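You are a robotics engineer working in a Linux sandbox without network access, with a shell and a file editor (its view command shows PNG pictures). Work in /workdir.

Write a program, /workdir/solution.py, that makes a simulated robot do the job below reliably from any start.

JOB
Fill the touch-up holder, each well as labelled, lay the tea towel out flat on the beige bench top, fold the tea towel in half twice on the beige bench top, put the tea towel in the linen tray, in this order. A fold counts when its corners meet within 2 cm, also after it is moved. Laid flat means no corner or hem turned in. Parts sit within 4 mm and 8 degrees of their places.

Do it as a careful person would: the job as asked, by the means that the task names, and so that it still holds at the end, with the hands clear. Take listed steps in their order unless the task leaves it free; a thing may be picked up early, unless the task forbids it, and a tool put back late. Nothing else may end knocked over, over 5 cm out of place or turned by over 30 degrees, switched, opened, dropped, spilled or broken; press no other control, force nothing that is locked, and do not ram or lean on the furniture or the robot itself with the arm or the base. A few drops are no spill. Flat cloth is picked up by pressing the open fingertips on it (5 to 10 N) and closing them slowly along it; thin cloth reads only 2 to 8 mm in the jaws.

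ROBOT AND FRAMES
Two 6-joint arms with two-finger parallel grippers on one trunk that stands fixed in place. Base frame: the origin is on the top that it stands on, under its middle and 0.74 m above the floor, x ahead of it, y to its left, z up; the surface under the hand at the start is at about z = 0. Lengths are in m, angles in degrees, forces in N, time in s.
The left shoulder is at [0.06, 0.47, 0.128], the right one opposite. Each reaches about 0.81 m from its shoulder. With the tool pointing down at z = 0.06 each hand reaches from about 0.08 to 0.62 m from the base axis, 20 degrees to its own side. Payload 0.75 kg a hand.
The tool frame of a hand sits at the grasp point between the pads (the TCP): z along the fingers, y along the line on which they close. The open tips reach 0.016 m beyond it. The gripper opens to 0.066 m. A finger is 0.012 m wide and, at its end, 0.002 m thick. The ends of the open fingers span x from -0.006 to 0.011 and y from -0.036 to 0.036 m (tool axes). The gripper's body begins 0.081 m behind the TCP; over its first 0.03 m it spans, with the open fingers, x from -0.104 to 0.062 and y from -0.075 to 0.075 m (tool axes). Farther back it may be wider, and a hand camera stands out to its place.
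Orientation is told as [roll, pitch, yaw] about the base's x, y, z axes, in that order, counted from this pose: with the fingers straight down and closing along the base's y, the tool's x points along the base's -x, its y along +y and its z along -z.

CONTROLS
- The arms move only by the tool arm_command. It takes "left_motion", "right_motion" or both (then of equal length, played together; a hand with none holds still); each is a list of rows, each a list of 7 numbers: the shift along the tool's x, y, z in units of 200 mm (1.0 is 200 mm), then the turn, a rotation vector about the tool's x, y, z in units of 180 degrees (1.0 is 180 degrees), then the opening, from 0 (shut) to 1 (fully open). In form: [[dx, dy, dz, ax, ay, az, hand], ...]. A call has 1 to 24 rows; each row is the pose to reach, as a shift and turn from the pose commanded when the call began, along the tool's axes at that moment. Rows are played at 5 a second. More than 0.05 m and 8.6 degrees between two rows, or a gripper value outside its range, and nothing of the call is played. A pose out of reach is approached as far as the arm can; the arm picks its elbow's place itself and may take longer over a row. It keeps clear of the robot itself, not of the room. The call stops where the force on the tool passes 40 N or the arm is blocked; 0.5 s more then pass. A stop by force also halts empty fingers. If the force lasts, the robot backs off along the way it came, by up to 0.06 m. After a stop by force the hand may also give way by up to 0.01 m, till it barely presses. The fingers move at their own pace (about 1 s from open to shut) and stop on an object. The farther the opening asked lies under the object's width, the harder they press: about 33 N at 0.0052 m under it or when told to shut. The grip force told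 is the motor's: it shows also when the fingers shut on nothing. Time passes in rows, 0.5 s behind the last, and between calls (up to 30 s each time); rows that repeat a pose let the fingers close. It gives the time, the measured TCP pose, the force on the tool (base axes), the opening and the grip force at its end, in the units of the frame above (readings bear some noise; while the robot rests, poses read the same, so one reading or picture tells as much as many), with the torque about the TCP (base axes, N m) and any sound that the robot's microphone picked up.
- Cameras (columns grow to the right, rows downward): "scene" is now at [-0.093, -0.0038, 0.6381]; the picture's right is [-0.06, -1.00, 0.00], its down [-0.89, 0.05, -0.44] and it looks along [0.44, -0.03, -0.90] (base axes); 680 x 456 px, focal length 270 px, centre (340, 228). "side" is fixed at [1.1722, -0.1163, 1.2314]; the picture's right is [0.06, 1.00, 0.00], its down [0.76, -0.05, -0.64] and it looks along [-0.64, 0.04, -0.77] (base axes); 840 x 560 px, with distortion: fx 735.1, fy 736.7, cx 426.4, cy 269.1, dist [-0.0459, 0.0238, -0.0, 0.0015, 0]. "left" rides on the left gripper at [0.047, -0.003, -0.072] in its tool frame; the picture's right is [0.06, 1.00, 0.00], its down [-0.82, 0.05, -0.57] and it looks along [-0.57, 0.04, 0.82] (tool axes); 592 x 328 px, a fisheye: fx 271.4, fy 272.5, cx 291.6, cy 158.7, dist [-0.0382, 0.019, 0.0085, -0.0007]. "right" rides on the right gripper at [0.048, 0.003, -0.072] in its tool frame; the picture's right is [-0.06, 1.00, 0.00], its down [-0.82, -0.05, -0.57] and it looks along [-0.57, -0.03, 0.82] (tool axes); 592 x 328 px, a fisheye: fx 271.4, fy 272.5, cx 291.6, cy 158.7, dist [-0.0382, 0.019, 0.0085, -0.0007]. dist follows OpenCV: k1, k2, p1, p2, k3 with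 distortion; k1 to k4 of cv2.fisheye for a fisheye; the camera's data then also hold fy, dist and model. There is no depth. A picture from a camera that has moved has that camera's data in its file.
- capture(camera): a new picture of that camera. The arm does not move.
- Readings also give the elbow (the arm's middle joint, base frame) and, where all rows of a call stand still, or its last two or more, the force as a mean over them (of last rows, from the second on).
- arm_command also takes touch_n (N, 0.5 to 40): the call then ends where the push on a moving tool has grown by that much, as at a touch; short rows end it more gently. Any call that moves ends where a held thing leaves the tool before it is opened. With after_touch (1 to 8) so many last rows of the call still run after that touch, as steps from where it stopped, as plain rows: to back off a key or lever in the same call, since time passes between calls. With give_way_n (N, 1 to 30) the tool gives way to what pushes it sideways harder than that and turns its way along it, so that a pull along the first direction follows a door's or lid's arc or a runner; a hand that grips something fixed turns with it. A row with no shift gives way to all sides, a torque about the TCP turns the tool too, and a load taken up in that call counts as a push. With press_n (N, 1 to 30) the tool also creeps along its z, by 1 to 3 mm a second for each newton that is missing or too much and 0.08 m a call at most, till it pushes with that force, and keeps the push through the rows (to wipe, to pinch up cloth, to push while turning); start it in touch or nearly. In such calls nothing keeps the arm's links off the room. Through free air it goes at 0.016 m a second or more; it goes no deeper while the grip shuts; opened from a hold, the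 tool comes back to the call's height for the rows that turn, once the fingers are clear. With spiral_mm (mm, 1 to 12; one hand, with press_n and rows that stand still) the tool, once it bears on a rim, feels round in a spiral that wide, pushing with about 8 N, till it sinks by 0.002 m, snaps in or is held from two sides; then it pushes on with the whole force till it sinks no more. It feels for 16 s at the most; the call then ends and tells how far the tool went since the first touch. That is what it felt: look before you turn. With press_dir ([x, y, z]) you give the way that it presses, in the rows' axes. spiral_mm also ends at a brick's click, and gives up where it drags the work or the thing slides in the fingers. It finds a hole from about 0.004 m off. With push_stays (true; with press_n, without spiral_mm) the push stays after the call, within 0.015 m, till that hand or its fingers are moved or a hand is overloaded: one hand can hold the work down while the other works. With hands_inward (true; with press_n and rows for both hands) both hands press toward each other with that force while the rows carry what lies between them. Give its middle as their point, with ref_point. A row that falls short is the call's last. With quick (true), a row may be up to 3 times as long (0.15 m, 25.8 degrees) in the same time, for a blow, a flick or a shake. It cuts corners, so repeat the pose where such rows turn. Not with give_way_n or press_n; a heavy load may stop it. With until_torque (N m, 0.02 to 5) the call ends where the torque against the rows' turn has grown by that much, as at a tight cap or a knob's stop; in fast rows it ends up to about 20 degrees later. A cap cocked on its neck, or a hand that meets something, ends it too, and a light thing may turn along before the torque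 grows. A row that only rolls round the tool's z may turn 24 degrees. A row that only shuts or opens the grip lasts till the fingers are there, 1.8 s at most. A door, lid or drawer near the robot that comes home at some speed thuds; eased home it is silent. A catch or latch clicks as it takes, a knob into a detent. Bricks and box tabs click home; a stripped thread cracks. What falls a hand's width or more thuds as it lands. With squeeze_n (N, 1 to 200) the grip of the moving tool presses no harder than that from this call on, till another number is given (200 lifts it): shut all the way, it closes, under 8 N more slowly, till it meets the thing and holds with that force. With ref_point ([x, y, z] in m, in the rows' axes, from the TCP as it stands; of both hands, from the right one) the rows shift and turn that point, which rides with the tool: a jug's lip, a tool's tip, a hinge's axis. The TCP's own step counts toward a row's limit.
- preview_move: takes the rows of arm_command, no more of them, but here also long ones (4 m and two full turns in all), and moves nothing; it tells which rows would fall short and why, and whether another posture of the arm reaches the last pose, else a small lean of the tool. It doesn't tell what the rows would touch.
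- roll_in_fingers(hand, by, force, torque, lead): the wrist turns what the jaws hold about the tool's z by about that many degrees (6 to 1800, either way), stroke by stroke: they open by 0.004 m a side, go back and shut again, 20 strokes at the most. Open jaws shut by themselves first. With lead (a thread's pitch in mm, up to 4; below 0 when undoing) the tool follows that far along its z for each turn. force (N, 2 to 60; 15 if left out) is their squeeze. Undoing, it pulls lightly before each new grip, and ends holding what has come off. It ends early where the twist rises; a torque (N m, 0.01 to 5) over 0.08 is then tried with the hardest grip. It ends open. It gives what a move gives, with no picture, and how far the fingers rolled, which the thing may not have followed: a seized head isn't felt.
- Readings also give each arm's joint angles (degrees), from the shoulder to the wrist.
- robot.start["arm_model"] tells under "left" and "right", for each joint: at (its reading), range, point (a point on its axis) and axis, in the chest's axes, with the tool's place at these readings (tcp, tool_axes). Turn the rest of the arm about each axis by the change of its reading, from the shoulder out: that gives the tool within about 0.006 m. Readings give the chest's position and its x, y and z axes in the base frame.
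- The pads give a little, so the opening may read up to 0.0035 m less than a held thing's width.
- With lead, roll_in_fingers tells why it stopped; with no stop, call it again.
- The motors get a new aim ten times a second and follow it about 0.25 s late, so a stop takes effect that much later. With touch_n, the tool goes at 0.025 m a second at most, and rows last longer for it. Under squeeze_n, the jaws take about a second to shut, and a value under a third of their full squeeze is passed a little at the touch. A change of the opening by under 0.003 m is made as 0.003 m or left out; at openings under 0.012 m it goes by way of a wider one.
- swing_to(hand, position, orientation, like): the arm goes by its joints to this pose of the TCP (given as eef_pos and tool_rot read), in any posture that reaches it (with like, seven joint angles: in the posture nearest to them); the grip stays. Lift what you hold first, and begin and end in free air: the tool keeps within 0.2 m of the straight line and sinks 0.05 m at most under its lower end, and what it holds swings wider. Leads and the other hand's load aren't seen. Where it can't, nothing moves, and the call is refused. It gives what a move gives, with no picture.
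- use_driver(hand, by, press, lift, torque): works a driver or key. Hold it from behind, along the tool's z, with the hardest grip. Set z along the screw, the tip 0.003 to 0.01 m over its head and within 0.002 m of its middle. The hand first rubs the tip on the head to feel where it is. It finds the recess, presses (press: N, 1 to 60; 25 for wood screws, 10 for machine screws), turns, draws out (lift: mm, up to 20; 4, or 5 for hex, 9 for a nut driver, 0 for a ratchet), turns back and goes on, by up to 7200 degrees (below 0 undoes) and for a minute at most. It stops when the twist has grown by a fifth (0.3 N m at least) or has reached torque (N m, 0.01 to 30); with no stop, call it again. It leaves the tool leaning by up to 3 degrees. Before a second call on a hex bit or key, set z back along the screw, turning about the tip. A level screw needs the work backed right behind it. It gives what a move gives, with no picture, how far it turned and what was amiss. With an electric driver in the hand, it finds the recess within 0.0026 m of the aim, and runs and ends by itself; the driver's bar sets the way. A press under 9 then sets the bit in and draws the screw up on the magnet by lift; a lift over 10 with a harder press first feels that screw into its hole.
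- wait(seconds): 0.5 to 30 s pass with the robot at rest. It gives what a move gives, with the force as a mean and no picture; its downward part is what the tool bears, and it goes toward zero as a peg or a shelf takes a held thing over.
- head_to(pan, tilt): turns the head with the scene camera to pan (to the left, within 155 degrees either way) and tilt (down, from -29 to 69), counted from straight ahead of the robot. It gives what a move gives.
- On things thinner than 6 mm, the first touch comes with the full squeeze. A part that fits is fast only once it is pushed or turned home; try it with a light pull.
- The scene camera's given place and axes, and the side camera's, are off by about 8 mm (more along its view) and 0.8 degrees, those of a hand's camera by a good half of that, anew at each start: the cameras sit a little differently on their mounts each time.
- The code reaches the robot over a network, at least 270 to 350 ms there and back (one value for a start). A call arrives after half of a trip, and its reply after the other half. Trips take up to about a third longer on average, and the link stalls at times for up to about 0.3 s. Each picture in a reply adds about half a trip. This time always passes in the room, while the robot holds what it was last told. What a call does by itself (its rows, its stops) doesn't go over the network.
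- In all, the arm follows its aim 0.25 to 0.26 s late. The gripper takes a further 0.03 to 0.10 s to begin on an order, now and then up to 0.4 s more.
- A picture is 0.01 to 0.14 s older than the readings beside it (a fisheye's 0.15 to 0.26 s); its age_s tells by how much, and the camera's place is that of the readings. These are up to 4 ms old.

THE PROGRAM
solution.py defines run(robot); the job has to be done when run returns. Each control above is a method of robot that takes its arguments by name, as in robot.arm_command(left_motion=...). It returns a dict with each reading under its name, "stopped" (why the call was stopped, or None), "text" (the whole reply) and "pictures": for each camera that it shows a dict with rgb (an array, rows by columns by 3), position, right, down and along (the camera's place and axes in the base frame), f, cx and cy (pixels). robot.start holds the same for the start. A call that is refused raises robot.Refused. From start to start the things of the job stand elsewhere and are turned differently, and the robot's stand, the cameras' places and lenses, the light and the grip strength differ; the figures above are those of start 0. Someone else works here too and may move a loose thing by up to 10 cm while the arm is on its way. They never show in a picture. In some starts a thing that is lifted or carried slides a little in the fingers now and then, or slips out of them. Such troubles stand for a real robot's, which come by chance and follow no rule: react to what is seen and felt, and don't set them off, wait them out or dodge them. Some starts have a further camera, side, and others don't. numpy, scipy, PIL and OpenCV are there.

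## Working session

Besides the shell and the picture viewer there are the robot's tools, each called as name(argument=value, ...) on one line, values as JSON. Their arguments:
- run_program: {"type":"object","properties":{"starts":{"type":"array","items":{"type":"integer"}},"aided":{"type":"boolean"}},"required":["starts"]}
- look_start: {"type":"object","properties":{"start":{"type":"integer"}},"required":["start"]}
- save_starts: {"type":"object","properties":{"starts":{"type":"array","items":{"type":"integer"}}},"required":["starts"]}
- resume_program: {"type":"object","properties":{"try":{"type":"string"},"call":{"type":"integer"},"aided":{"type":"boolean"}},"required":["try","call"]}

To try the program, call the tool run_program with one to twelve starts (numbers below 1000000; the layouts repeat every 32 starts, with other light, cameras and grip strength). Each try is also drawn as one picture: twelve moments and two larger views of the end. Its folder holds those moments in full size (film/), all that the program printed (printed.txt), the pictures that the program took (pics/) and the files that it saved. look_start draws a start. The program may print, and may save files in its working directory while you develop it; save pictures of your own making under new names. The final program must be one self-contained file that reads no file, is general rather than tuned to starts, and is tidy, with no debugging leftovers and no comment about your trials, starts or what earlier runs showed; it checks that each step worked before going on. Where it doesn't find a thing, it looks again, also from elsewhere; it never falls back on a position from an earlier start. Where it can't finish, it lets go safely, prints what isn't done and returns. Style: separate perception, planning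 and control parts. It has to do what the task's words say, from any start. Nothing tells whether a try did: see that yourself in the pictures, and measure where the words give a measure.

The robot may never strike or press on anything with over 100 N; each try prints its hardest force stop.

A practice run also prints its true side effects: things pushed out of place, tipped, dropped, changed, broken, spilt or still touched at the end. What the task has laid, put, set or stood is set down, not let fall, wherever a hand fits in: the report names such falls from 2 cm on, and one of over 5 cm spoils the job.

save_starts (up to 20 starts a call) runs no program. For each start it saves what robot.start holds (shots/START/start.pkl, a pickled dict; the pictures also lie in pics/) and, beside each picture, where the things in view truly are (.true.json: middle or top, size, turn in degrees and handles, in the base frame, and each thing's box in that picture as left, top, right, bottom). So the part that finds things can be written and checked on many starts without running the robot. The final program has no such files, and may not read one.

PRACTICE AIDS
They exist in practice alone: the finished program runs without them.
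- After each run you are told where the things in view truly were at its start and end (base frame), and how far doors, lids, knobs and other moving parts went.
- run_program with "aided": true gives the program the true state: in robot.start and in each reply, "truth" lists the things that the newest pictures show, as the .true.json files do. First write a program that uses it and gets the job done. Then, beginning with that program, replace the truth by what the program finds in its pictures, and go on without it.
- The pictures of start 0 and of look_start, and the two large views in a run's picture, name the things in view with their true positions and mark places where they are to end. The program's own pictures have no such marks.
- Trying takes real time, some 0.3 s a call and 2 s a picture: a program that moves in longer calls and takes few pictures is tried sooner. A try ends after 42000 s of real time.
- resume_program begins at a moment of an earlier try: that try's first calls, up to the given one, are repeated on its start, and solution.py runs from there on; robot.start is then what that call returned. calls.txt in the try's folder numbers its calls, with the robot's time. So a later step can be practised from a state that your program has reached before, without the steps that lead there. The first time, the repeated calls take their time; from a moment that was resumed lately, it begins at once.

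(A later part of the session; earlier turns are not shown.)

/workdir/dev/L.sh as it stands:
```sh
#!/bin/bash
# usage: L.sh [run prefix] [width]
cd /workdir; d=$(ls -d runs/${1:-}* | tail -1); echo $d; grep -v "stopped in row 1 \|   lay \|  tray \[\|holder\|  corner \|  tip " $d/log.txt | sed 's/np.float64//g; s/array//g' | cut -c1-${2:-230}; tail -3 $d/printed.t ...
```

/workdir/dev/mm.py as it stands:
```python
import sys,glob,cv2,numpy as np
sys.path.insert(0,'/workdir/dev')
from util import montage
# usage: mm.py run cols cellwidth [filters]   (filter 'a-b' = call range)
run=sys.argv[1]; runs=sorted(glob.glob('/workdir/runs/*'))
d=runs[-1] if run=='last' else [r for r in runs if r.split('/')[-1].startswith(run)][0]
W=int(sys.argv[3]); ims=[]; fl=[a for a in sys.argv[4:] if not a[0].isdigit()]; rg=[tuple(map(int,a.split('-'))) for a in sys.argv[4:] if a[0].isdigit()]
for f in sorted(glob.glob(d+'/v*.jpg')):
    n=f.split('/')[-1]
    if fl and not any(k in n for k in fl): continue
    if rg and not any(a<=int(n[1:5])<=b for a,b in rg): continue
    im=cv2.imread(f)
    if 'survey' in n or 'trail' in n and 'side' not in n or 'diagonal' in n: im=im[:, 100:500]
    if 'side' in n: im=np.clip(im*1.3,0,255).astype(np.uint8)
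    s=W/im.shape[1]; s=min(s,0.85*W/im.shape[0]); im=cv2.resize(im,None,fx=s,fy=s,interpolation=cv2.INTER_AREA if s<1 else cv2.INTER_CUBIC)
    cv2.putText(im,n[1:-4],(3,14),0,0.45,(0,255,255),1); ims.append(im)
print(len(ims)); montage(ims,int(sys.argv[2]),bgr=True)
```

resume_program(try="runs/031_start0", call=371, aided=true)

```text
start 0: the program ran to its end; ended at 1034 s after 173 calls; force stops 0; side effects: none; picture: runs/070_start0/film.png
truly, at the start (base frame, m): cleaner bottle middle [0.035, 0.133, 0.053], turned -175.0 degrees; swab tube middle [0.122, 0.154, 0.043], turned -133.0 degrees; cavity paint pot middle [0.221, 0.215, 0.03], turned 92.0 degrees; primer pot middle [0.304, 0.379, 0.03], turned -76.0 degrees; thinner bottle middle [0.389, 0.181, 0.04], turned 47.0 degrees; polish jar middle [0.181, 0.385, 0.028], turned 116.0 degrees; grease pot middle [0.268, 0.461, 0.028], turned -78.0 degrees; brush tube middle [0.024, 0.278, 0.043], turned 170.0 degrees; sanding paste pot middle [0.326, 0.313, 0.028], turned -26.0 degrees; tea towel middle [0.434, -0.061, 0.021], its own corners [[0.446, -0.108, 0.002], [0.314, -0.132, 0.01], [0.495, 0.01, 0.03], [0.559, -0.116, 0.001]], 22% lying open; beige bench top top [0.26, -0.02, 0.0], turned 90.0 degrees; tray top [0.41, -0.415, 0.004], turned 90.0 degrees; touch-up holder middle [0.475, 0.32, 0.016], turned 90.0 degrees; linen tray middle [0.41, -0.415, 0.015], turned 90.0 degrees
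truly, at the end (base frame, m): cleaner bottle middle [0.403, 0.261, 0.059], turned -161.0 degrees; swab tube middle [0.402, 0.322, 0.049], turned -78.0 degrees; cavity paint pot middle [0.402, 0.383, 0.036], turned 136.0 degrees; primer pot middle [0.464, 0.262, 0.036], turned -83.0 degrees; thinner bottle middle [0.463, 0.321, 0.046], turned 38.0 degrees; polish jar middle [0.465, 0.382, 0.034], turned 139.0 degrees; grease pot middle [0.525, 0.261, 0.034], turned -100.0 degrees; brush tube middle [0.526, 0.321, 0.049], turned -106.0 degrees; sanding paste pot middle [0.526, 0.382, 0.034], turned -5.0 degrees; tea towel middle [0.403, -0.412, 0.008], its own corners [[0.505, -0.342, 0.012], [0.499, -0.346, 0.014], [0.498, -0.332, 0.005], [0.505, -0.338, 0.01]], 27% lying open; beige bench top top [0.26, -0.02, 0.0], turned 90.0 degrees; tray top [0.41, -0.415, 0.004], turned 90.0 degrees; linen tray middle [0.41, -0.415, 0.015], turned 90.0 degrees; touch-up holder middle [0.469, 0.322, 0.016], turned 90.0 degrees; steel parts dish middle [0.12, 0.81, 0.191], turned 90.0 degrees
END the towel is not in the tray
```

```bash
cd /workdir; dev/L.sh
```

```text
runs/070_start0
[4 690] STEP folds 0 TRUE [[160, -235, 1], [444, -228, 4], [447, 193, 1], [159, 196, 2]] 01 284 32 288 03 431 12 421 02 515 13 511 open 1.0 top 0.012
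[4 690]   head size [440. 304.] shortfall 20 area 0.130 [ 0.302 -0.022] lane -0.038
[8 697] inspect TRUE [[160, -235, 1], [444, -228, 4], [447, 193, 1], [159, 196, 2]] 01 284 32 288 03 431 12 421 02 515 13 511 open 1.0 top 0.012
[8 697]   short [ 7. 15. 15. 14.] angles [ 96. 110. 114. 106.]
[18 719] smoothed TRUE [[153, -236, 1], [442, -241, 5], [455, 191, 1], [161, 195, 2]] 01 289 32 294 03 431 12 432 02 523 13 519 open 1.0 top 0.008
[22 727] inspect TRUE [[153, -236, 1], [442, -241, 5], [455, 191, 1], [161, 195, 2]] 01 289 32 294 03 431 12 432 02 523 13 519 open 1.0 top 0.008
[22 727]   short [6. 9. 4. 9.] angles [ 96. 109. 117. 101.]
[22 727]    fold plan (14, 45) [ 0.21   -0.0378] [([  0., -91.]), ([ 0., 89.])] room [(0.024), (0.024)] margin [(0.62), (0.53)]
[25 732]   line left [ 6.  -1.5]
[26 732]   line right [-4.5 -7. ]
[26 732]   true ends [([-0. , -0.3]), ([2.1, 6.3])]
[28 736]    touch left miss 0.0 [-0.  -1.6 -1. ]
[32 742]    level left 0.65/1.25/13 0.15/-1.70/3 0.24/0.81/12 0.24/0.10/8 at [0.3088 0.1741 0.    ]
[34 746]    touch right miss -0.8 [0.8 0.5 1.8]
[37 750]    level right -0.68/-1.11/16 0.51/1.00/5 0.03/-0.07/10 at [ 0.297  -0.228   0.0024]
[38 762]   SHUT [0.0027, 0.0027]
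[39 762] pinched TRUE [[174, -242, 1], [422, -242, 5], [437, 191, 1], [184, 194, 2]] 01 248 32 253 03 436 12 433 02 507 13 497 open 0.89 top 0.019
[42 766]   gaps [0.0027, 0.0025] [(0.017848103294916547), (0.023711587221757018)]
[47 776]    pull [0.407 0.41  0.412] [0.7 4.5 8.6] 0.0025 0.0025
[48 776] fold_hang TRUE [[442, -253, 19], [454, -249, 22], [451, 180, 21], [434, 176, 17]] 01 13 32 18 03 429 12 429 02 433 13 425 open 0.08 top 0.165
[48 776]    tips [([0.4453, 0.167 , 0.1454]), ([ 0.4433, -0.2447,  0.1487])] from left tip [439. 434. 125. 129.]
[59 790] fold_down TRUE [[334, -252, 6], [335, -247, 9], [340, 182, 3], [340, 180, 1]] 01 6 32 3 03 432 12 429 02 434 13 427 open 0.5 top 0.025
[66 808] STEP folds 1 TRUE [[334, -252, 6], [335, -248, 9], [339, 180, 3], [339, 178, 1]] 01 5 32 3 03 430 12 428 02 432 13 426 open 0.51 top 0.009
[66 808]   head size [443. 155.] shortfall 11 area 0.067 [ 0.2621 -0.041 ] lane -0.038
[85 850] STEP folds 1 TRUE [[534, 33, 4], [530, 34, 8], [102, 73, 2], [104, 74, 1]] 01 6 32 2 03 432 12 430 02 434 13 428 open 0.51 top 0.009
[85 850]   head size [450. 151.] shortfall 9 area 0.066 [ 0.3084 -0.02  ] lane -0.038
[87 856] strip TRUE [[534, 33, 4], [530, 34, 8], [102, 73, 2], [104, 74, 1]] 01 6 32 2 03 432 12 430 02 434 13 428 open 0.51 top 0.009
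[87 856]   size [436. 144.] shortfall 8 turn -4.9 [ 0.3122 -0.0138]
[87 856]    fold plan (30, 30) [ 0.178 -0.01 ] [([ 30., -95.]), ([30., 85.])] room [(0.025), (0.03)] margin [(0.08), (0.06)]
[90 863]   line left [-3.5 -1. ]
[91 863]   line right [ 9.  -7.4]
[91 863]   true ends [([-0.4, -5.1]), ([ 15. , 145.9])]
[93 868]    touch left miss 2.4 [ 2.2 -2.7  1.4]
[97 874]    touch left miss 1.7 [ 1.5 -2.7  1.3]
[98 876]    level left 0.59/0.18/4 at [0.3193 0.0443 0.0025]
[100 880]    touch right miss -0.5 [0.6 1.4 4.4]
[102 882]    level right -0.63/-0.96/4 -0.32/-0.17/8 at [ 0.3036 -0.0763  0.0053]
[103 900]   SHUT [0.0076, 0.0045]
[104 900] pinched TRUE [[512, 38, 4], [508, 38, 8], [123, 66, 2], [124, 67, 1]] 01 6 32 2 03 389 12 386 02 390 13 385 open 0.46 top 0.026
[107 905]   gaps [0.0061, 0.0046] [(0.01354024995044148), (0.01946528807666595)]
[112 915]    pull [0.119 0.121 0.122] [ 2.1  6.4 11.4] 0.0058 0.0045
[113 915] fold_hang TRUE [[492, 60, 12], [495, 69, 27], [485, 58, 9], [489, 58, 8]] 01 18 32 4 03 5 12 23 02 8 13 23 open 0.06 top 0.226
[113 915]    tips [([0.4836, 0.051 , 0.2115]), ([ 0.4774, -0.0708,  0.2134])] from left tip [200. 186. 203. 204.]
[126 932] fold_down TRUE [[378, 56, 7], [368, 60, 10], [367, 52, 1], [377, 47, 4]] 01 11 32 12 03 10 12 12 02 13 13 17 open 0.26 top 0.03
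[133 952] STEP folds 2 TRUE [[377, 56, 7], [367, 60, 10], [366, 52, 1], [376, 47, 4]] 01 11 32 12 03 10 12 12 02 13 13 17 open 0.27 top 0.017
[133 952]   head size [226. 160.] shortfall 13 area 0.034 [ 0.269 -0.02 ] lane -0.038
[135 957] packet TRUE [[377, 56, 7], [367, 60, 10], [366, 52, 1], [376, 47, 4]] 01 11 32 12 03 10 12 12 02 13 13 17 open 0.27 top 0.017
[135 957]   size [227. 161.] shortfall 15 turn -0.0 [ 0.2665 -0.0185]
[145 975] STEP folds 2 TRUE [[484, -22, 7], [474, -19, 10], [473, -27, 1], [484, -32, 4]] 01 11 32 12 03 10 12 12 02 13 13 17 open 0.27 top 0.017
[145 975]   head size [226. 161.] shortfall 12 area 0.034 [ 0.381  -0.1027] lane -0.038
[147 980] packet TRUE [[484, -22, 7], [474, -19, 10], [473, -27, 1], [484, -32, 4]] 01 11 32 12 03 10 12 12 02 13 13 17 open 0.27 top 0.017
[147 980]   size [230. 161.] shortfall 15 turn -0.0 [ 0.377  -0.0972]
[149 984]   tray by hand [4. 4. 0.] true [0.41, -0.415, 0.004] [ 0.406 -0.412  0.   ]
[154 996]    under [-4.4 -2.6  2.8]
[156 1000]   scooped 0.0061
[158 1005] carry TRUE [[401, -27, 71], [410, -38, 80], [381, -25, 72], [390, -29, 68]] 01 17 32 11 03 12 12 33 02 20 13 25 open 0.08 top 0.288
[169 1024] in_tray TRUE [[509, -342, 12], [503, -346, 14], [502, -332, 5], [509, -338, 9]] 01 7 32 10 03 5 12 17 02 14 13 11 open 0.25 top 0.044
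END the towel is not in the tray
```

```bash
cd /workdir; ls runs | tail -2; python3 dev/mm.py 070 4 340 strip line packet side
```

```text
069_start0
070_start0
15
```

View /workdir/tmp/a.png

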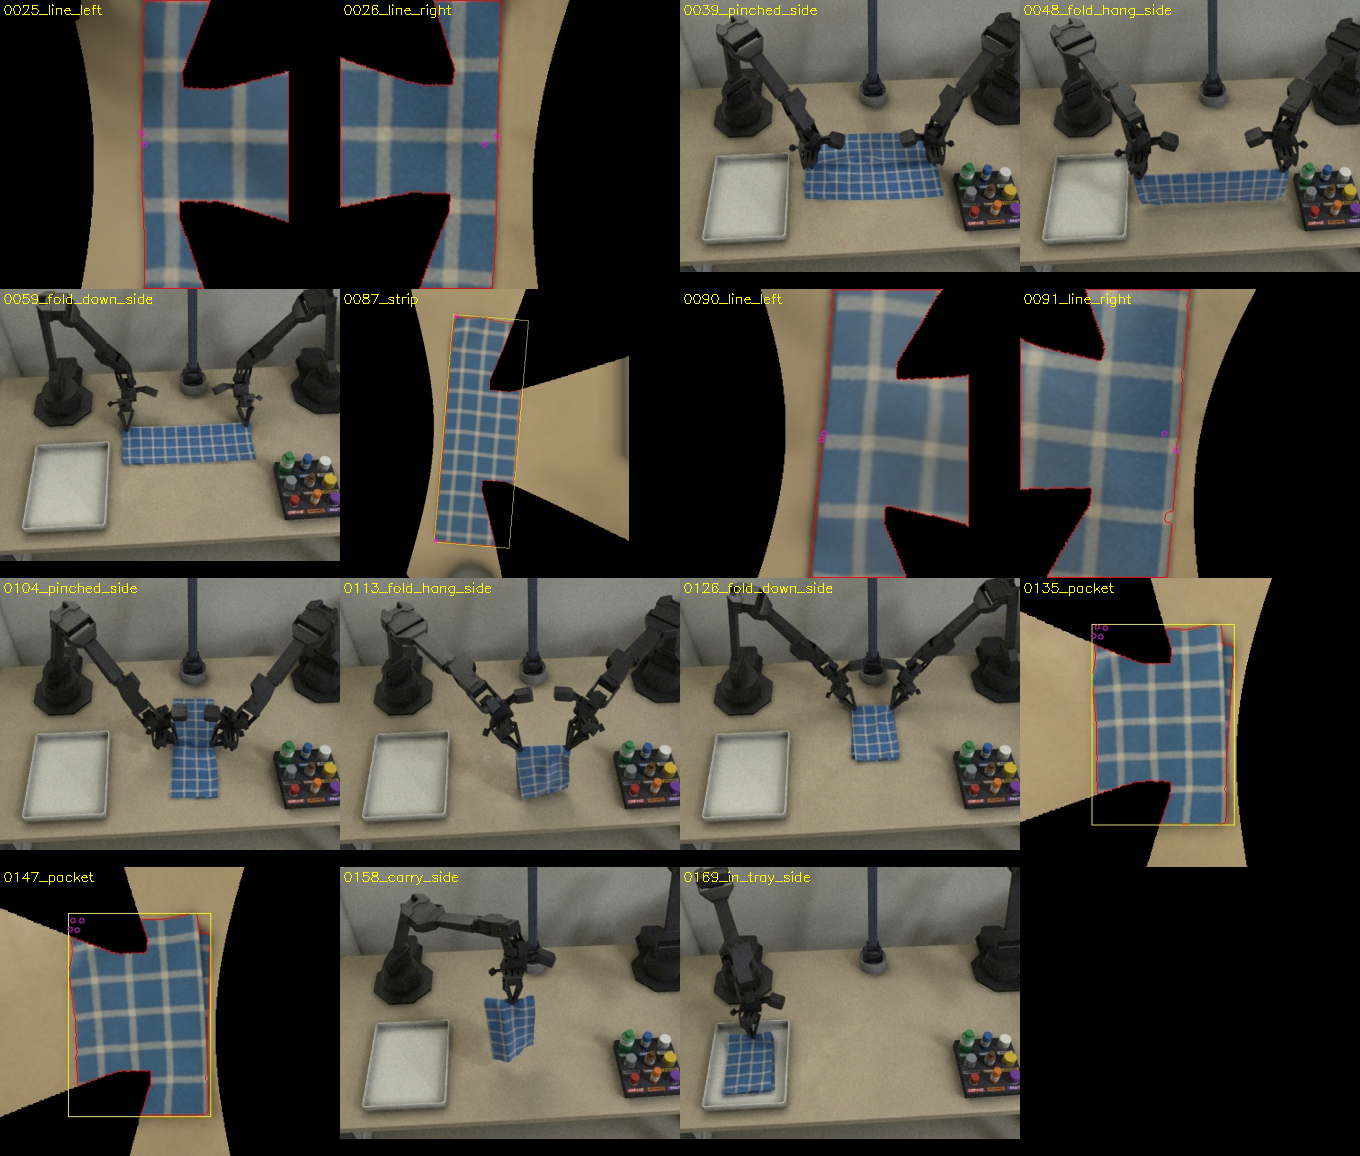

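```bash
cd /workdir; ls; wc -l src/*.py; ls runs | tail -5; cat build.py
```

```text
build.py
dev
exp
pics
runs
shots
solution.py
src
start0
tmp
    33 src/00_head.py
   253 src/10_geometry.py
   228 src/20_see_base.py
   153 src/21_see_holder.py
   233 src/22_see_containers.py
   215 src/23_see_towel.py
   197 src/30_plan.py
   302 src/31_plan_towel.py
   194 src/40_control.py
   197 src/41_control_cloth.py
    90 src/50_setup.py
   319 src/51_fill.py
   518 src/52_towel.py
  2932 total
066_start0
067_start0
068_start0
069_start0
070_start0
import sys,glob,re
mode=sys.argv[1] if len(sys.argv)>1 else 'dev'
txt=''.join(open(f).read() for f in sorted(glob.glob('/workdir/src/*.py')))
if mode=='release':
    txt=''.join(l for l in txt.splitlines(True) if not l.rstrip().endswith('# dev'))
    open('/workdir/solution.py','w').write(txt)
else:
    open('/workdir/dev/sol.py','w').write(txt)
    if mode!='lib':
        if len(sys.argv)>2: txt+='\n\n'+open(sys.argv[2]).read()
        open('/workdir/solution.py','w').write(txt)
compile(txt,'solution.py','exec')
print('built',mode,len(txt.splitlines()),'lines')
```

```bash
cd /workdir; cat src/52_towel.py
```

```text
# ======================================================================================
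# The job: keeping the towel and the tray in sight
# ======================================================================================

STRIP_SIZE = np.array([0.440, 0.146])
PACKET_SIZE = np.array([0.212, 0.142])
FOLD_PRESS = 7
LEFTWARD, FORWARD = np.array([0.0, 1.0]), np.array([1.0, 0.0])
def corners(): return np.array(DEV.get('truth', {}).get('tea towel', {}).get('own_corners', np.zeros((4, 3))))  # dev
def tell(name):  # dev
    if 'truth' not in DEV or 'tea towel' not in DEV['truth']: return log(name)  # dev
    c = corners(); D = length(c[:, None] - c) * 1000; t = DEV['truth']['tea towel']  # dev
    log(name, 'TRUE', (c * 1000).round().astype(int).tolist(), '01 %.0f 32 %.0f 03 %.0f 12 %.0f 02 %.0f 13 %.0f' % (D[0, 1], D[3, 2], D[0, 3], D[1, 2], D[0, 2], D[1, 3]), 'open', t['lies_open'], 'top', t['top_z'])  # dev
def off(p): c = corners(); i = length(c[:, :2] - p[:2]).argmin(); return 'corner %d off %s z %.0f' % (i, ((p[:2] - c[i, :2]) * 1000).round(), c[i, 2] * 1000)  # dev
def side_shot(rig, name):  # dev
    if 'truth' not in DEV or DEV.get('noside'): return  # dev
    try: show(name + '_side', rig.capture('side').rgb[60:500, 130:680])  # dev
    except Trouble: DEV['noside'] = True; rig.capture('scene')  # dev
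    tell(name)  # dev


class Watch:
    """Takes the pictures in which the towel and the tray are found."""

    BENCH = Chart((0.0, -0.72), (0.66, 0.52), 0.002)

    def __init__(self, rig, stock, hands):
        self.rig, self.stock, self.hands = rig, stock, hands
        self.tray_error = np.zeros(3)

    def without_holder(self, view):
        block(view, holder_parts(self.stock.holder), margin=4)
        self.stock.hide_seated(view)
        return view

    def survey(self):
        """The towel from the head camera, after noting where the holder and the tray now are."""
        for pan in (0.0, -12.0, 12.0):
            if pan:
                self.rig.call("head_to", pan=pan, tilt=HEAD_TILT_DEGREES)
            view = self.rig.overview(bare_bench=False)
            self.stock.survey(view)
            self.note_tray(view)
            cloth = Cloth([self.without_holder(view)], self.BENCH)
            if self.hands.room and cloth.area > 0.01:
                return cloth
        raise Trouble("the towel or the tray was not found")

    def note_tray(self, view):
        tray = find_tray(view, self.stock.bench)
        if tray is not None:
            self.set_tray(moved(tray, -self.tray_error))

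    def set_tray(self, tray):
        self.hands.room = Room(self.stock.arms, self.stock.holder, tray)

    def measure_tray(self, arm):
        """Finds the tray with a hand's camera, which is more exact than the head's."""
        rough = self.hands.room.tray
        view = self.view_from(arm, at(rough.p, TRAY_HEIGHT), heading(rough.R[:, 1]), 0.36)
        tray = find_tray(view, self.stock.bench, rough.p[:2], 0.03)
        if tray is not None:
            log('  tray by hand', ((tray.p - rough.p) * 1000).round(), 'true', DEV.get('truth', {}).get('tray', {}).get('top'), tray.p)  # dev
            self.tray_error = self.tray_error + rough.p - tray.p
            self.set_tray(tray)

    def from_head(self):
        return Cloth([self.without_holder(self.rig.overview(bare_bench=False))], self.BENCH)

    def view_from(self, arm, point, yaw, distance):
        """A picture of a point from above, with the hand at a yaw or half a turn from it."""
        pose = plan_look(arm.kinematics, self.hands.room, point, yaw, distance)
        if pose is None:
            raise Trouble(f"the {arm.side} hand cannot get a view")
        self.hands.go_to(arm, pose, FULL_GAP)
        return self.view_here(arm)

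    def view_here(self, arm):
        return self.without_holder(self.rig.look(arm, bare_bench=False))

    def tip_closely(self, arm, tip, yaw):
        """A tip of the towel as a hand's camera shows it."""
        view = self.view_from(arm, at(tip.p, 0.0), yaw, 0.2)
        cloth = Cloth([view], Chart.around(tip.p, 0.1, 0.001))
        seen = cloth.tip_near(tip.p, -tip.inward, 0.035)
        show('tip_' + arm.side, draw_cloth(cloth, [seen] if seen else [], marks=[tip.p] + list(corners())))  # dev
        if seen is None or seen.angle > 2.9:
            raise Trouble("the towel's corner is not where it was")
        log('  tip', arm.side, seen.p, 'angle %.0f' % np.degrees(seen.angle), off(seen.p), 'head', off(tip.p))  # dev
        return seen

    def corners_of(self, slab):
        """The corners of the open towel, in the slab's order, each as the hand on that side sees it."""
        tips = {}
        for arm, end in zip(self.rig.arms, (1, -1)):
            inward = -end * slab.along
            view = self.view_from(arm, at(slab.place(end, 0) + 0.05 * inward, 0.0), heading(inward), 0.25)
            for side in (1, -1):
                place = slab.place(end, side)
                cloth = Cloth([view], Chart.around(place, 0.1, 0.001))
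                tip = cloth.corner_near(place, unit(inward - side * left_of(slab.along)))
                if tip is None:
                    raise Trouble("a corner of the towel is not where it was")
                tips[end, side] = tip
                show('corner%d%d' % (end, side), draw_cloth(cloth, [tip], marks=corners())); log('  corner', end, side, off(tip.p), 'angle %.0f' % np.degrees(tip.angle))  # dev
        return [tips[shares] for shares in CORNER_SHARES]

    def from_above(self, arm, slab, distance, z):
        """A folded piece in one picture of a hand's camera."""
        view = self.view_from(arm, at(slab.centre, z), heading(left_of(slab.along)), distance)
        return Cloth([view], Chart.around(slab.centre, slab.size[0] / 2 + 0.05, 0.001), z)

    def line_at(self, arm, place, inward):
        """Where the plaid's white line nearest to a place meets the hem under a hovering hand, or None."""
        cloth = Cloth([self.view_here(arm)], Chart.around(place, 0.08, 0.0005))
        found = cloth.line_at_hem(place, inward)
        show('line_' + arm.side, draw_cloth(cloth, marks=[place] + ([] if found is None else [found])))  # dev
        log('  line', arm.side, None if found is None else (np.array([(found - place) @ left_of(inward), (found - place) @ inward]) * 1000).round(1))  # dev
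        if cloth.distance_to(np.array([place + 0.02 * inward]))[0] > 0.005:
            raise Trouble("the towel is not where it was")
        return found if found is not None and length(found - place) < 0.02 else None

    def fold_line(self, ends):
        """The ends of a fold's line, set square to the weave by the white line that runs a little beside it."""
        inward = unit(ends[::-1] - ends)
        found = [self.line_at(*each) for each in zip(self.rig.arms, ends, inward)]
        if any(end is None for end in found):
            return ends
        aside = left_of(inward[0])
        return found + np.clip((ends - found).mean(axis=0) @ aside, -PLAID_OFFSET, PLAID_OFFSET) * aside


# ======================================================================================
# The job: laying the towel flat
# ======================================================================================

Pinch = namedtuple("Pinch", "inset gap press")


class Spreading:
    """Opens the crumpled towel and lays it out by a long hem."""

    EAR_PINCHES = [Pinch(0.024, 0.038, 6), Pinch(0.032, 0.050, 7), Pinch(0.042, 0.064, 8)]
    CORNER_PINCHES = [Pinch(0.035, 0.050, 6), Pinch(0.039, 0.058, 7.5), Pinch(0.044, 0.064, 9)]
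    DRAG_X = 0.25

    def __init__(self, rig, hands, watch):
        self.rig, self.hands, self.watch = rig, hands, watch
        self.openings = self.lays = self.last_way = 0

    def advance(self, cloth, hems):
        """Lays the towel out anew by the best of these hems while that still helps, or else opens it up."""
        hems = sorted(filter(self.can_take, hems), key=lambda hem: hem.fault + 0.012 * (hem.way == self.last_way))
        log('  hems', [(round(h.fault, 3), h.way, off(h.left.p), off(h.right.p)) for h in hems])  # dev
        if hems and self.lays < (8 if cloth.area > 0.118 else 3):
            self.lays += 1
            for arm, tip in zip(self.rig.arms, (hems[0].left, hems[0].right)):
                self.take(arm, tip, exactly=True)
            self.lay_out(hems[0].way)
        else:
            self.lays = 0
            self.open_up(cloth)

    # Taking hold

    def pinch_pose(self, arm, tip, pinch, exactly):
        """Exactly: closing along the corner's middle line, which leaves it flat; else across the tip."""
        across, slack = (tip.inward, 30) if exactly else (left_of(tip.inward), 90)
        spot = at(tip.p + pinch.inset * tip.inward, 0.0)
        return plan_pinch(arm.kinematics, self.hands.room, spot, across, pinch.gap, slack,
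                          self.hands.hand(self.rig.other(arm)))

    def can_take(self, hem):
        return all(self.pinch_pose(arm, tip, self.CORNER_PINCHES[0], True)
                   for arm, tip in zip(self.rig.arms, (hem.left, hem.right)))

    def take(self, arm, tip, exactly):
        """Pinches the towel at a tip, deeper and harder at each try."""
        hands = self.hands
        for pinch in self.CORNER_PINCHES if exactly else self.EAR_PINCHES:
            pose = self.pinch_pose(arm, tip, pinch, exactly)
            if pose is not None:
                tip = self.watch.tip_closely(arm, tip, yaw_of(pose.R))
                pose = self.pinch_pose(arm, tip, pinch, exactly)
            if pose is None:
                raise Trouble("the towel's corner is out of reach")
            hands.go_to(arm, moved(pose, HOVER * UP), pinch.gap)
            hands.touch(arm, pose)
            if exactly:
                hands.level(arm, pinch.press)
            hands.shut([arm], pinch.press)
            hands.rise([arm], 0.03)
            log('  TAKE', arm.side, pinch, 'gap', arm.gap, 'lean %.0f' % np.degrees(np.arccos(-pose.R[2, 2])))  # dev
            if arm.gap > EMPTY_GAP:
                return
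        raise Trouble("the towel's corner could not be pinched")

    # Opening up

    def open_up(self, cloth):
        """Gets hold of two opposite corners, then of the two ends of a long hem, and lays the towel out."""
        arm, tip = self.first_tip(cloth)
        self.take(arm, tip, exactly=False)
        for _ in range(3):
            other = self.rig.other(arm)
            self.take(other, self.trail(arm), exactly=False)
            if self.stretch() > 0.44:
                break
            self.drop_end(arm)
            arm = other
        else:
            raise Trouble("no two opposite corners of the towel were found")
        self.lay_diagonal()
        self.hands.let_go([self.rig.right])
        self.hands.park(self.rig.right)
        cloth = self.watch.from_head()
        held = self.rig.left.tip[:2]
        tips = [tip for tip in cloth.tips() if 0.29 < length(tip.p - held) < 0.45 and tip.p[0] > held[0] + 0.09]
        show('diagonal', draw_cloth(cloth, cloth.tips())); tell('diagonal'); log([(off(t.p), round(length(t.p - held), 3)) for t in cloth.tips()])  # dev
        if not tips:
            raise Trouble("the towel's third corner does not show")
        self.take(self.rig.right, max(tips, key=lambda tip: length(tip.p - held) + tip.p[0]), exactly=True)
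        self.lay_out(1)

    def first_tip(self, cloth):
        """A hand and a tip that sticks out of the heap toward the robot; another one each time."""
        middle = cloth.points.mean(axis=0)
        options = []
        for tip in sorted(cloth.tips(), key=lambda tip: 0.3 * tip.p[0] - length(tip.p - middle)):
            arms = sorted(self.rig.arms, key=lambda arm: length(tip.p - arm.kinematics.shoulder[:2]))
            options += itertools.islice(((arm, tip) for arm in arms
                                         if self.pinch_pose(arm, tip, self.EAR_PINCHES[0], False)), 1)
        if not options:
            raise Trouble("no corner of the towel is within reach")
        self.openings += 1
        return options[(self.openings - 1) // 2 % len(options)]

    def trail(self, arm):
        """Lets the towel hang from a hand and drags it to that side; returns the lowest corner, which trails."""
        hands, lane, side = self.hands, self.hands.room.lane, -arm.kinematics.mirror
        top = np.array([self.DRAG_X, lane - 0.04 * side, 0.54])
        turned = wrap(np.pi / 2 - yaw_of(arm.aim.R), np.pi)
        rising = [top * share + at(arm.tip, 0.0) * (1 - share) + height * UP
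                  for share, height in ((0.0, 0.10), (0.5, 0.06), (1.0, 0.0))]
        hands.carry({arm: holding_route(hands.hand(arm), rising, turned)}, speed=0.18, rest=6)
        hang = hanging_length(self.watch.from_head(), self.rig.head_camera.p, arm.tip)
        log('  hang %.3f' % hang, 'true %.3f' % (arm.tip[2] - corners()[:, 2].min()), arm.tip); side_shot(self.rig, 'hang')  # dev
        course = [(self.DRAG_X, lane + side * aside, max(hang - drop, 0.07))
                  for aside, drop in ((-0.08, -0.02), (0.04, 0.09), (0.24, 0.28))]
        hands.carry({arm: holding_route(hands.hand(arm), course)}, speed=0.12, rest=2)
        cloth, away = self.watch.from_head(), -side * LEFTWARD
        tip = cloth.tip_near(cloth.points[(cloth.points @ away).argmax()], away) if cloth.area else None
        show('trail', draw_cloth(cloth, [tip] if tip else [])); side_shot(self.rig, 'trail')  # dev
        if tip is None:
            raise Trouble("the towel's trailing corner does not show")
        return tip

    def stretch(self):
        """Raises both hands and draws the cloth between them taut; returns its length."""
        hands, (left, right) = self.hands, self.rig.arms
        half = min(length(left.tip - right.tip), 0.38) / 2
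        routes = []
        for arm, side in ((left, 1), (right, -1)):
            goal = np.array([0.36, hands.room.lane + side * half, 0.34])
            on_the_way = arm.tip + [0.4, 0.4, 0.5] * (goal - arm.tip)
            routes.append(holding_route(hands.hand(arm), [on_the_way, goal], wrap(np.pi / 2 - yaw_of(arm.aim.R), np.pi)))
        hands.carry_pair(routes, speed=0.15, rest=2)
        span = hands.pull_taut(0.005, 0.465)
        side_shot(self.rig, 'taut')  # dev
        return span

    def drop_end(self, arm):
        """One of the two raised hands lets go and makes way."""
        self.rig.grip([arm], 0.05, rows=4)
        self.rig.move(arm, moved(arm.aim, at(-0.07 * arm.kinematics.mirror * LEFTWARD, 0.03)), speed=0.08)
        self.hands.park(arm)

    def lay_diagonal(self):
        """Lays the stretched diagonal down near the robot, with the two free corners beyond it."""
        hands = self.hands
        hands.carry_pair(pair_routes(hands.both(), [(0.49, hands.room.lane, 0.29)]), speed=0.12, rest=3)
        hands.lay(dict(zip(self.rig.arms, plan_lay(hands.both(), 0.165, 0.24))))

    # Laying out

    def lay_out(self, way):
        """Lifts the held hem till the towel hangs free, and lays it down toward +x (way 1) or -x (way -1)."""
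        hands, self.last_way = self.hands, way
        hands.carry_pair(plan_hem_lift(hands.room, hands.both(), way), speed=0.15, rest=2)
        hands.pull_taut(0.005, 0.42, ease=0.006)
        side_shot(self.rig, 'hem')  # dev
        hands.lay(dict(zip(self.rig.arms, plan_lay(hands.both(), 0.475 if way > 0 else 0.14, 0.262))))
        side_shot(self.rig, 'laid')  # dev
        hands.let_go(self.rig.arms)


# ======================================================================================
# The job: folding the towel and putting it in the tray
# ======================================================================================

class Folding:
    """Folds by lifting the fold's line, so that the two halves hang together, and laying them down."""

    def __init__(self, rig, hands, watch):
        self.rig, self.hands, self.watch = rig, hands, watch

    def plan(self, fold, *ends):
        return plan_fold([arm.kinematics for arm in self.rig.arms], self.hands.room, fold, np.array(ends))

    def smooth_hem(self, hem):
        """Draws a long hem taut between two fingertips, which takes the creases out of its corners."""
        routes = [plan_stroke(arm.kinematics, self.hands.room, tip, unit(tip.p - other.p))
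                  for arm, tip, other in zip(self.rig.arms, (hem.left, hem.right), (hem.right, hem.left))]
        if all(routes):
            self.hands.slide(dict(zip(self.rig.arms, routes)), 4)
        tell('smoothed')  # dev

    def pinch_line(self, fold, plan):
        """Pinches both ends of a fold's line at once, so that the halves slide up to it squarely."""
        hands, arms = self.hands, self.rig.arms
        for arm, pose in zip(arms, plan.pinches):
            hands.go_to(arm, moved(pose, HOVER * UP), fold.gap)
        found = self.watch.fold_line(plan.ends)
        c = corners()[:, :2]; log('  true ends', [min([(((c[i] + c[j]) / 2 - e) * 1000).round(1) for i, j in [(0, 1), (3, 2), (0, 3), (1, 2)]], key=length) for e in found])  # dev
        for arm, pose, shift in zip(arms, plan.pinches, at(found - plan.ends, 0.0)):
            hands.touch_exactly(arm, moved(pose, shift))
            hands.level(arm, FOLD_PRESS)
        hands.shut(arms, FOLD_PRESS)
        pinched = {arm: arm.pose for arm in arms}
        log('  SHUT', [arm.gap for arm in arms]); side_shot(self.rig, 'pinched')  # dev
        hands.rise(arms, HOVER)
        log('  gaps', [arm.gap for arm in arms], [arm.tip[2] for arm in arms])  # dev
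        for arm, least_gap in zip(arms[::-1], fold.least_gaps[::-1]):
            if arm.gap < least_gap:
                self.pinch_again(arm, pinched[arm], least_gap)
        return pinched

    def pinch_again(self, arm, pose, least_gap):
        """Takes the ridge that the other hand holds up, deeper at each try."""
        hands = self.hands
        for gap, press in ((0.034, 3), (0.046, 6), (0.058, 9)):
            self.rig.grip([arm], gap, rows=2)
            hands.touch(arm, pose)
            hands.level(arm, press) if press > 3 else None
            hands.shut([arm], press)
            hands.rise([arm], HOVER)
            log('  AGAIN', arm.side, gap, press, arm.gap); side_shot(self.rig, 'again')  # dev
            if arm.gap > least_gap:
                return
        raise Trouble("the fold's line was not pinched")

    def fold(self, fold, plan):
        hands, arms = self.hands, self.rig.arms
        pinched = self.pinch_line(fold, plan)
        middle = np.mean([tip_of(pose)[:2] for pose in pinched.values()], axis=0)
        base = Pose(at(middle, plan.base.p[2]), plan.base.R)
        holds = {arm: relative(base, pose) for arm, pose in pinched.items()}
        hands.carry({arm: [compose(frame, hold) for frame in plan.lift] for arm, hold in holds.items()}, 0.1, rest=3)
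        hands.pull_taut(0.003, length(plan.ends[0] - plan.ends[1]) + 0.01)
        side_shot(self.rig, 'fold_hang'); log('   tips', [a.tip for a in arms], 'from left tip', (length(corners() - arms[0].tip) * 1000).round())  # dev
        holds = {arm: relative(plan.lift[-1], arm.aim) for arm in arms}
        hands.lay({arm: [compose(frame, hold) for frame in plan.lay] for arm, hold in holds.items()})
        side_shot(self.rig, 'fold_down')  # dev
        for arm in arms:
            hands.slip_off(arm, 0.03 * at(unit((arm.tip - self.rig.other(arm).tip)[:2]), 0.0))

    def turn_strip(self, slab):
        """Slides the once-folded towel to where the second fold is made."""
        now, goal = slab.facing(LEFTWARD - FORWARD).pose(), place_for_second_fold(self.hands.room)
        contacts = {self.rig.left: np.array([0.15, 0.03]), self.rig.right: np.array([-0.16, -0.03])}
        self.hands.slide({arm: plan_slide(arm.kinematics, now, goal, contact) for arm, contact in contacts.items()}, 2)

    def inspect_strip(self, rough):
        """The once-folded towel's outline if its halves lie on each other, or else None."""
        cloth = self.watch.from_above(self.rig.left, rough, 0.28, 0.005)
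        if cloth.area < 0.02:
            return None
        slab = cloth.slab().facing(FORWARD)
        show('strip', draw_cloth(cloth, slab=slab, marks=corners())); tell('strip'); log('  size', (slab.size * 1000).round(), 'shortfall %.0f' % (slab.shortfall * 1000), 'turn %.1f' % np.degrees(wrap(heading(slab.along), np.pi)), slab.centre)  # dev
        return slab if (np.abs(slab.size - STRIP_SIZE) < 0.012).all() else None

    def inspect_packet(self, rough, z):
        """The twice-folded towel's outline if its layers lie on each other, or else None."""
        cloth = self.watch.from_above(self.rig.right, rough, 0.22, z + 0.008)
        if cloth.area < 0.01:
            return None
        slab = cloth.slab().facing(FORWARD)
        show('packet', draw_cloth(cloth, slab=slab, marks=corners())); tell('packet'); log('  size', (slab.size * 1000).round(), 'shortfall %.0f' % (slab.shortfall * 1000), 'turn %.1f' % np.degrees(heading(slab.along)), slab.centre)  # dev
        return slab if (np.abs(slab.size - PACKET_SIZE) < 0.02).all() else None

    def put_in_tray(self, slab):
        """Scoops the packet up by its fold and lays it in the tray, or first slides it to where that can be done."""
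        hands, arm = self.hands, self.rig.right
        outward = -slab.along
        scoop = plan_scoop(arm.kinematics, hands.room, slab.place(-1, 0) + 0.005 * left_of(slab.along), outward)
        if scoop is None:
            goal = flat_pose((0.27 + PACKET_SIZE[0] / 2, hands.room.lane - 0.06), heading(slab.along))
            hands.slide({arm: plan_slide(arm.kinematics, slab.pose(), goal, np.zeros(2))}, 3)
            return
        self.watch.measure_tray(arm)
        hands.scoop(arm, scoop)
        log('  scooped', arm.gap)  # dev
        if arm.gap < 0.003:
            hands.slip_off(arm)
            raise Trouble("the folded towel was not taken by all its layers")
        hold = hands.hand(arm)._replace(pose=arm.pose)
        hands.carry({arm: in_steps([arm.aim] + plan_carry(hold, hands.room.tray, outward)[0])}, 0.1, rest=3)
        side_shot(self.rig, 'carry')  # dev
        self.watch.note_tray(self.rig.overview(bare_bench=False))
        _, beyond, lay = plan_carry(hold, hands.room.tray, outward)
        hands.carry({arm: in_steps([arm.aim, beyond])}, 0.12, rest=4)
        hands.lay({arm: lay})
        side_shot(self.rig, 'in_tray')  # dev
        hands.slip_off(arm)


# ======================================================================================
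# The job as a whole
# ======================================================================================

class TowelJob:
    """Looks how far the towel has got, takes the next step, and starts over if the folds are spoilt."""

    STEPS = 30

    def __init__(self, rig, stock):
        self.rig, self.hands = rig, ClothHands(rig)
        self.watch = Watch(rig, stock, self.hands)
        self.spreading = Spreading(rig, self.hands, self.watch)
        self.folding = Folding(rig, self.hands, self.watch)
        self.folds = 0

    def run(self):
        for _ in range(self.STEPS):
            cloth = self.watch.survey()
            try:
                done = self.step(cloth)
            except Trouble as trouble:
                log('TROUBLE', trouble); side_shot(self.rig, 'trouble')  # dev
                done = False
                self.hands.give_up_hold()
            self.hands.park(*self.rig.arms)
            if done:
                return
        raise Trouble("the towel is not " + ["laid flat and folded", "folded twice", "in the tray"][self.folds])

    def step(self, cloth):
        """Takes one step; true if the job is found done."""
        slab = cloth.slab()
        show('survey', draw_cloth(cloth, cloth.tips(), slab)); tell('STEP folds %d' % self.folds); log('  head size', (slab.size * 1000).round(), 'shortfall %.0f' % (slab.shortfall * 1000), 'area %.3f' % cloth.area, slab.centre, 'lane %.3f' % self.hands.room.lane)  # dev
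        if (np.abs(slab.size - [TOWEL_SIZE, STRIP_SIZE, PACKET_SIZE][self.folds]) > 0.035).any():
            self.folds = 0
            self.spreading.advance(cloth, long_hems(cloth))
        elif self.folds == 0:
            self.fold_if_flat(cloth, slab)
        elif self.folds == 1:
            self.fold_again(slab)
        else:
            return self.stow(slab)
        return False

    def fold_if_flat(self, cloth, rough):
        if rough.shortfall > 0.045 or abs(rough.along[1]) < 0.9:
            return self.spreading.advance(cloth, long_hems(cloth))
        near_left, near_right, far_right, far_left = tips = self.watch.corners_of(rough.facing(LEFTWARD))
        tell('inspect')  # dev
        if lies_flat(tips) and length(far_left.p - far_right.p) < length(near_left.p - near_right.p) + 0.008:
            self.folding.smooth_hem(hem_between(far_left, far_right, rough.centre))
            near_left, near_right, far_right, far_left = tips = self.watch.corners_of(rough.facing(LEFTWARD))
            tell('inspect')  # dev
        ends = (near_left.p + far_left.p) / 2, (near_right.p + far_right.p) / 2
        plan = self.folding.plan(FIRST_FOLD, *ends) if lies_flat(tips) else None
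        if plan is None:
            self.hands.park(*self.rig.arms)
            self.spreading.advance(cloth, [hem_between(near_left, near_right, rough.centre),
                                           hem_between(far_left, far_right, rough.centre)])
        else:
            self.folding.fold(FIRST_FOLD, plan)
            self.folds = 1

    def fold_again(self, rough):
        if abs(rough.along[0]) < 0.97:
            return self.folding.turn_strip(rough)
        slab = self.folding.inspect_strip(rough)
        plan = slab and self.folding.plan(SECOND_FOLD, slab.place(0, 1), slab.place(0, -1))
        if slab is None:
            self.folds = 0
        elif plan is None:
            self.folding.turn_strip(slab)
        else:
            self.folding.fold(SECOND_FOLD, plan)
            self.folds = 2

    def stow(self, rough):
        in_tray = self.hands.room.in_tray(rough.centre)
        slab = self.folding.inspect_packet(rough, TRAY_FLOOR * in_tray)
        if slab is None or (in_tray and not self.hands.room.in_tray(slab.corners()).all()):
            self.folds = 0
        elif in_tray:
            return True
        else:
            self.folding.put_in_tray(slab)
        return False


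def run(robot):
    rig = Rig(robot)
    try:
        filling = Filling(rig, *set_up(rig))
        dump('cal', dict(arms=[(a.kinematics.joint_errors, tuple(a.mount)) for a in rig.arms], head=tuple(rig.head_camera), holder=tuple(filling.stock.holder), bench=filling.stock.bench))  # dev
        filling.run()
        log('FILLED')  # dev
        TowelJob(rig, filling.stock).run()
        print("Done: the holder is filled, and the towel lies folded twice in the tray.")
    except Trouble as trouble:
        print(f"Not done: {trouble}.")
```

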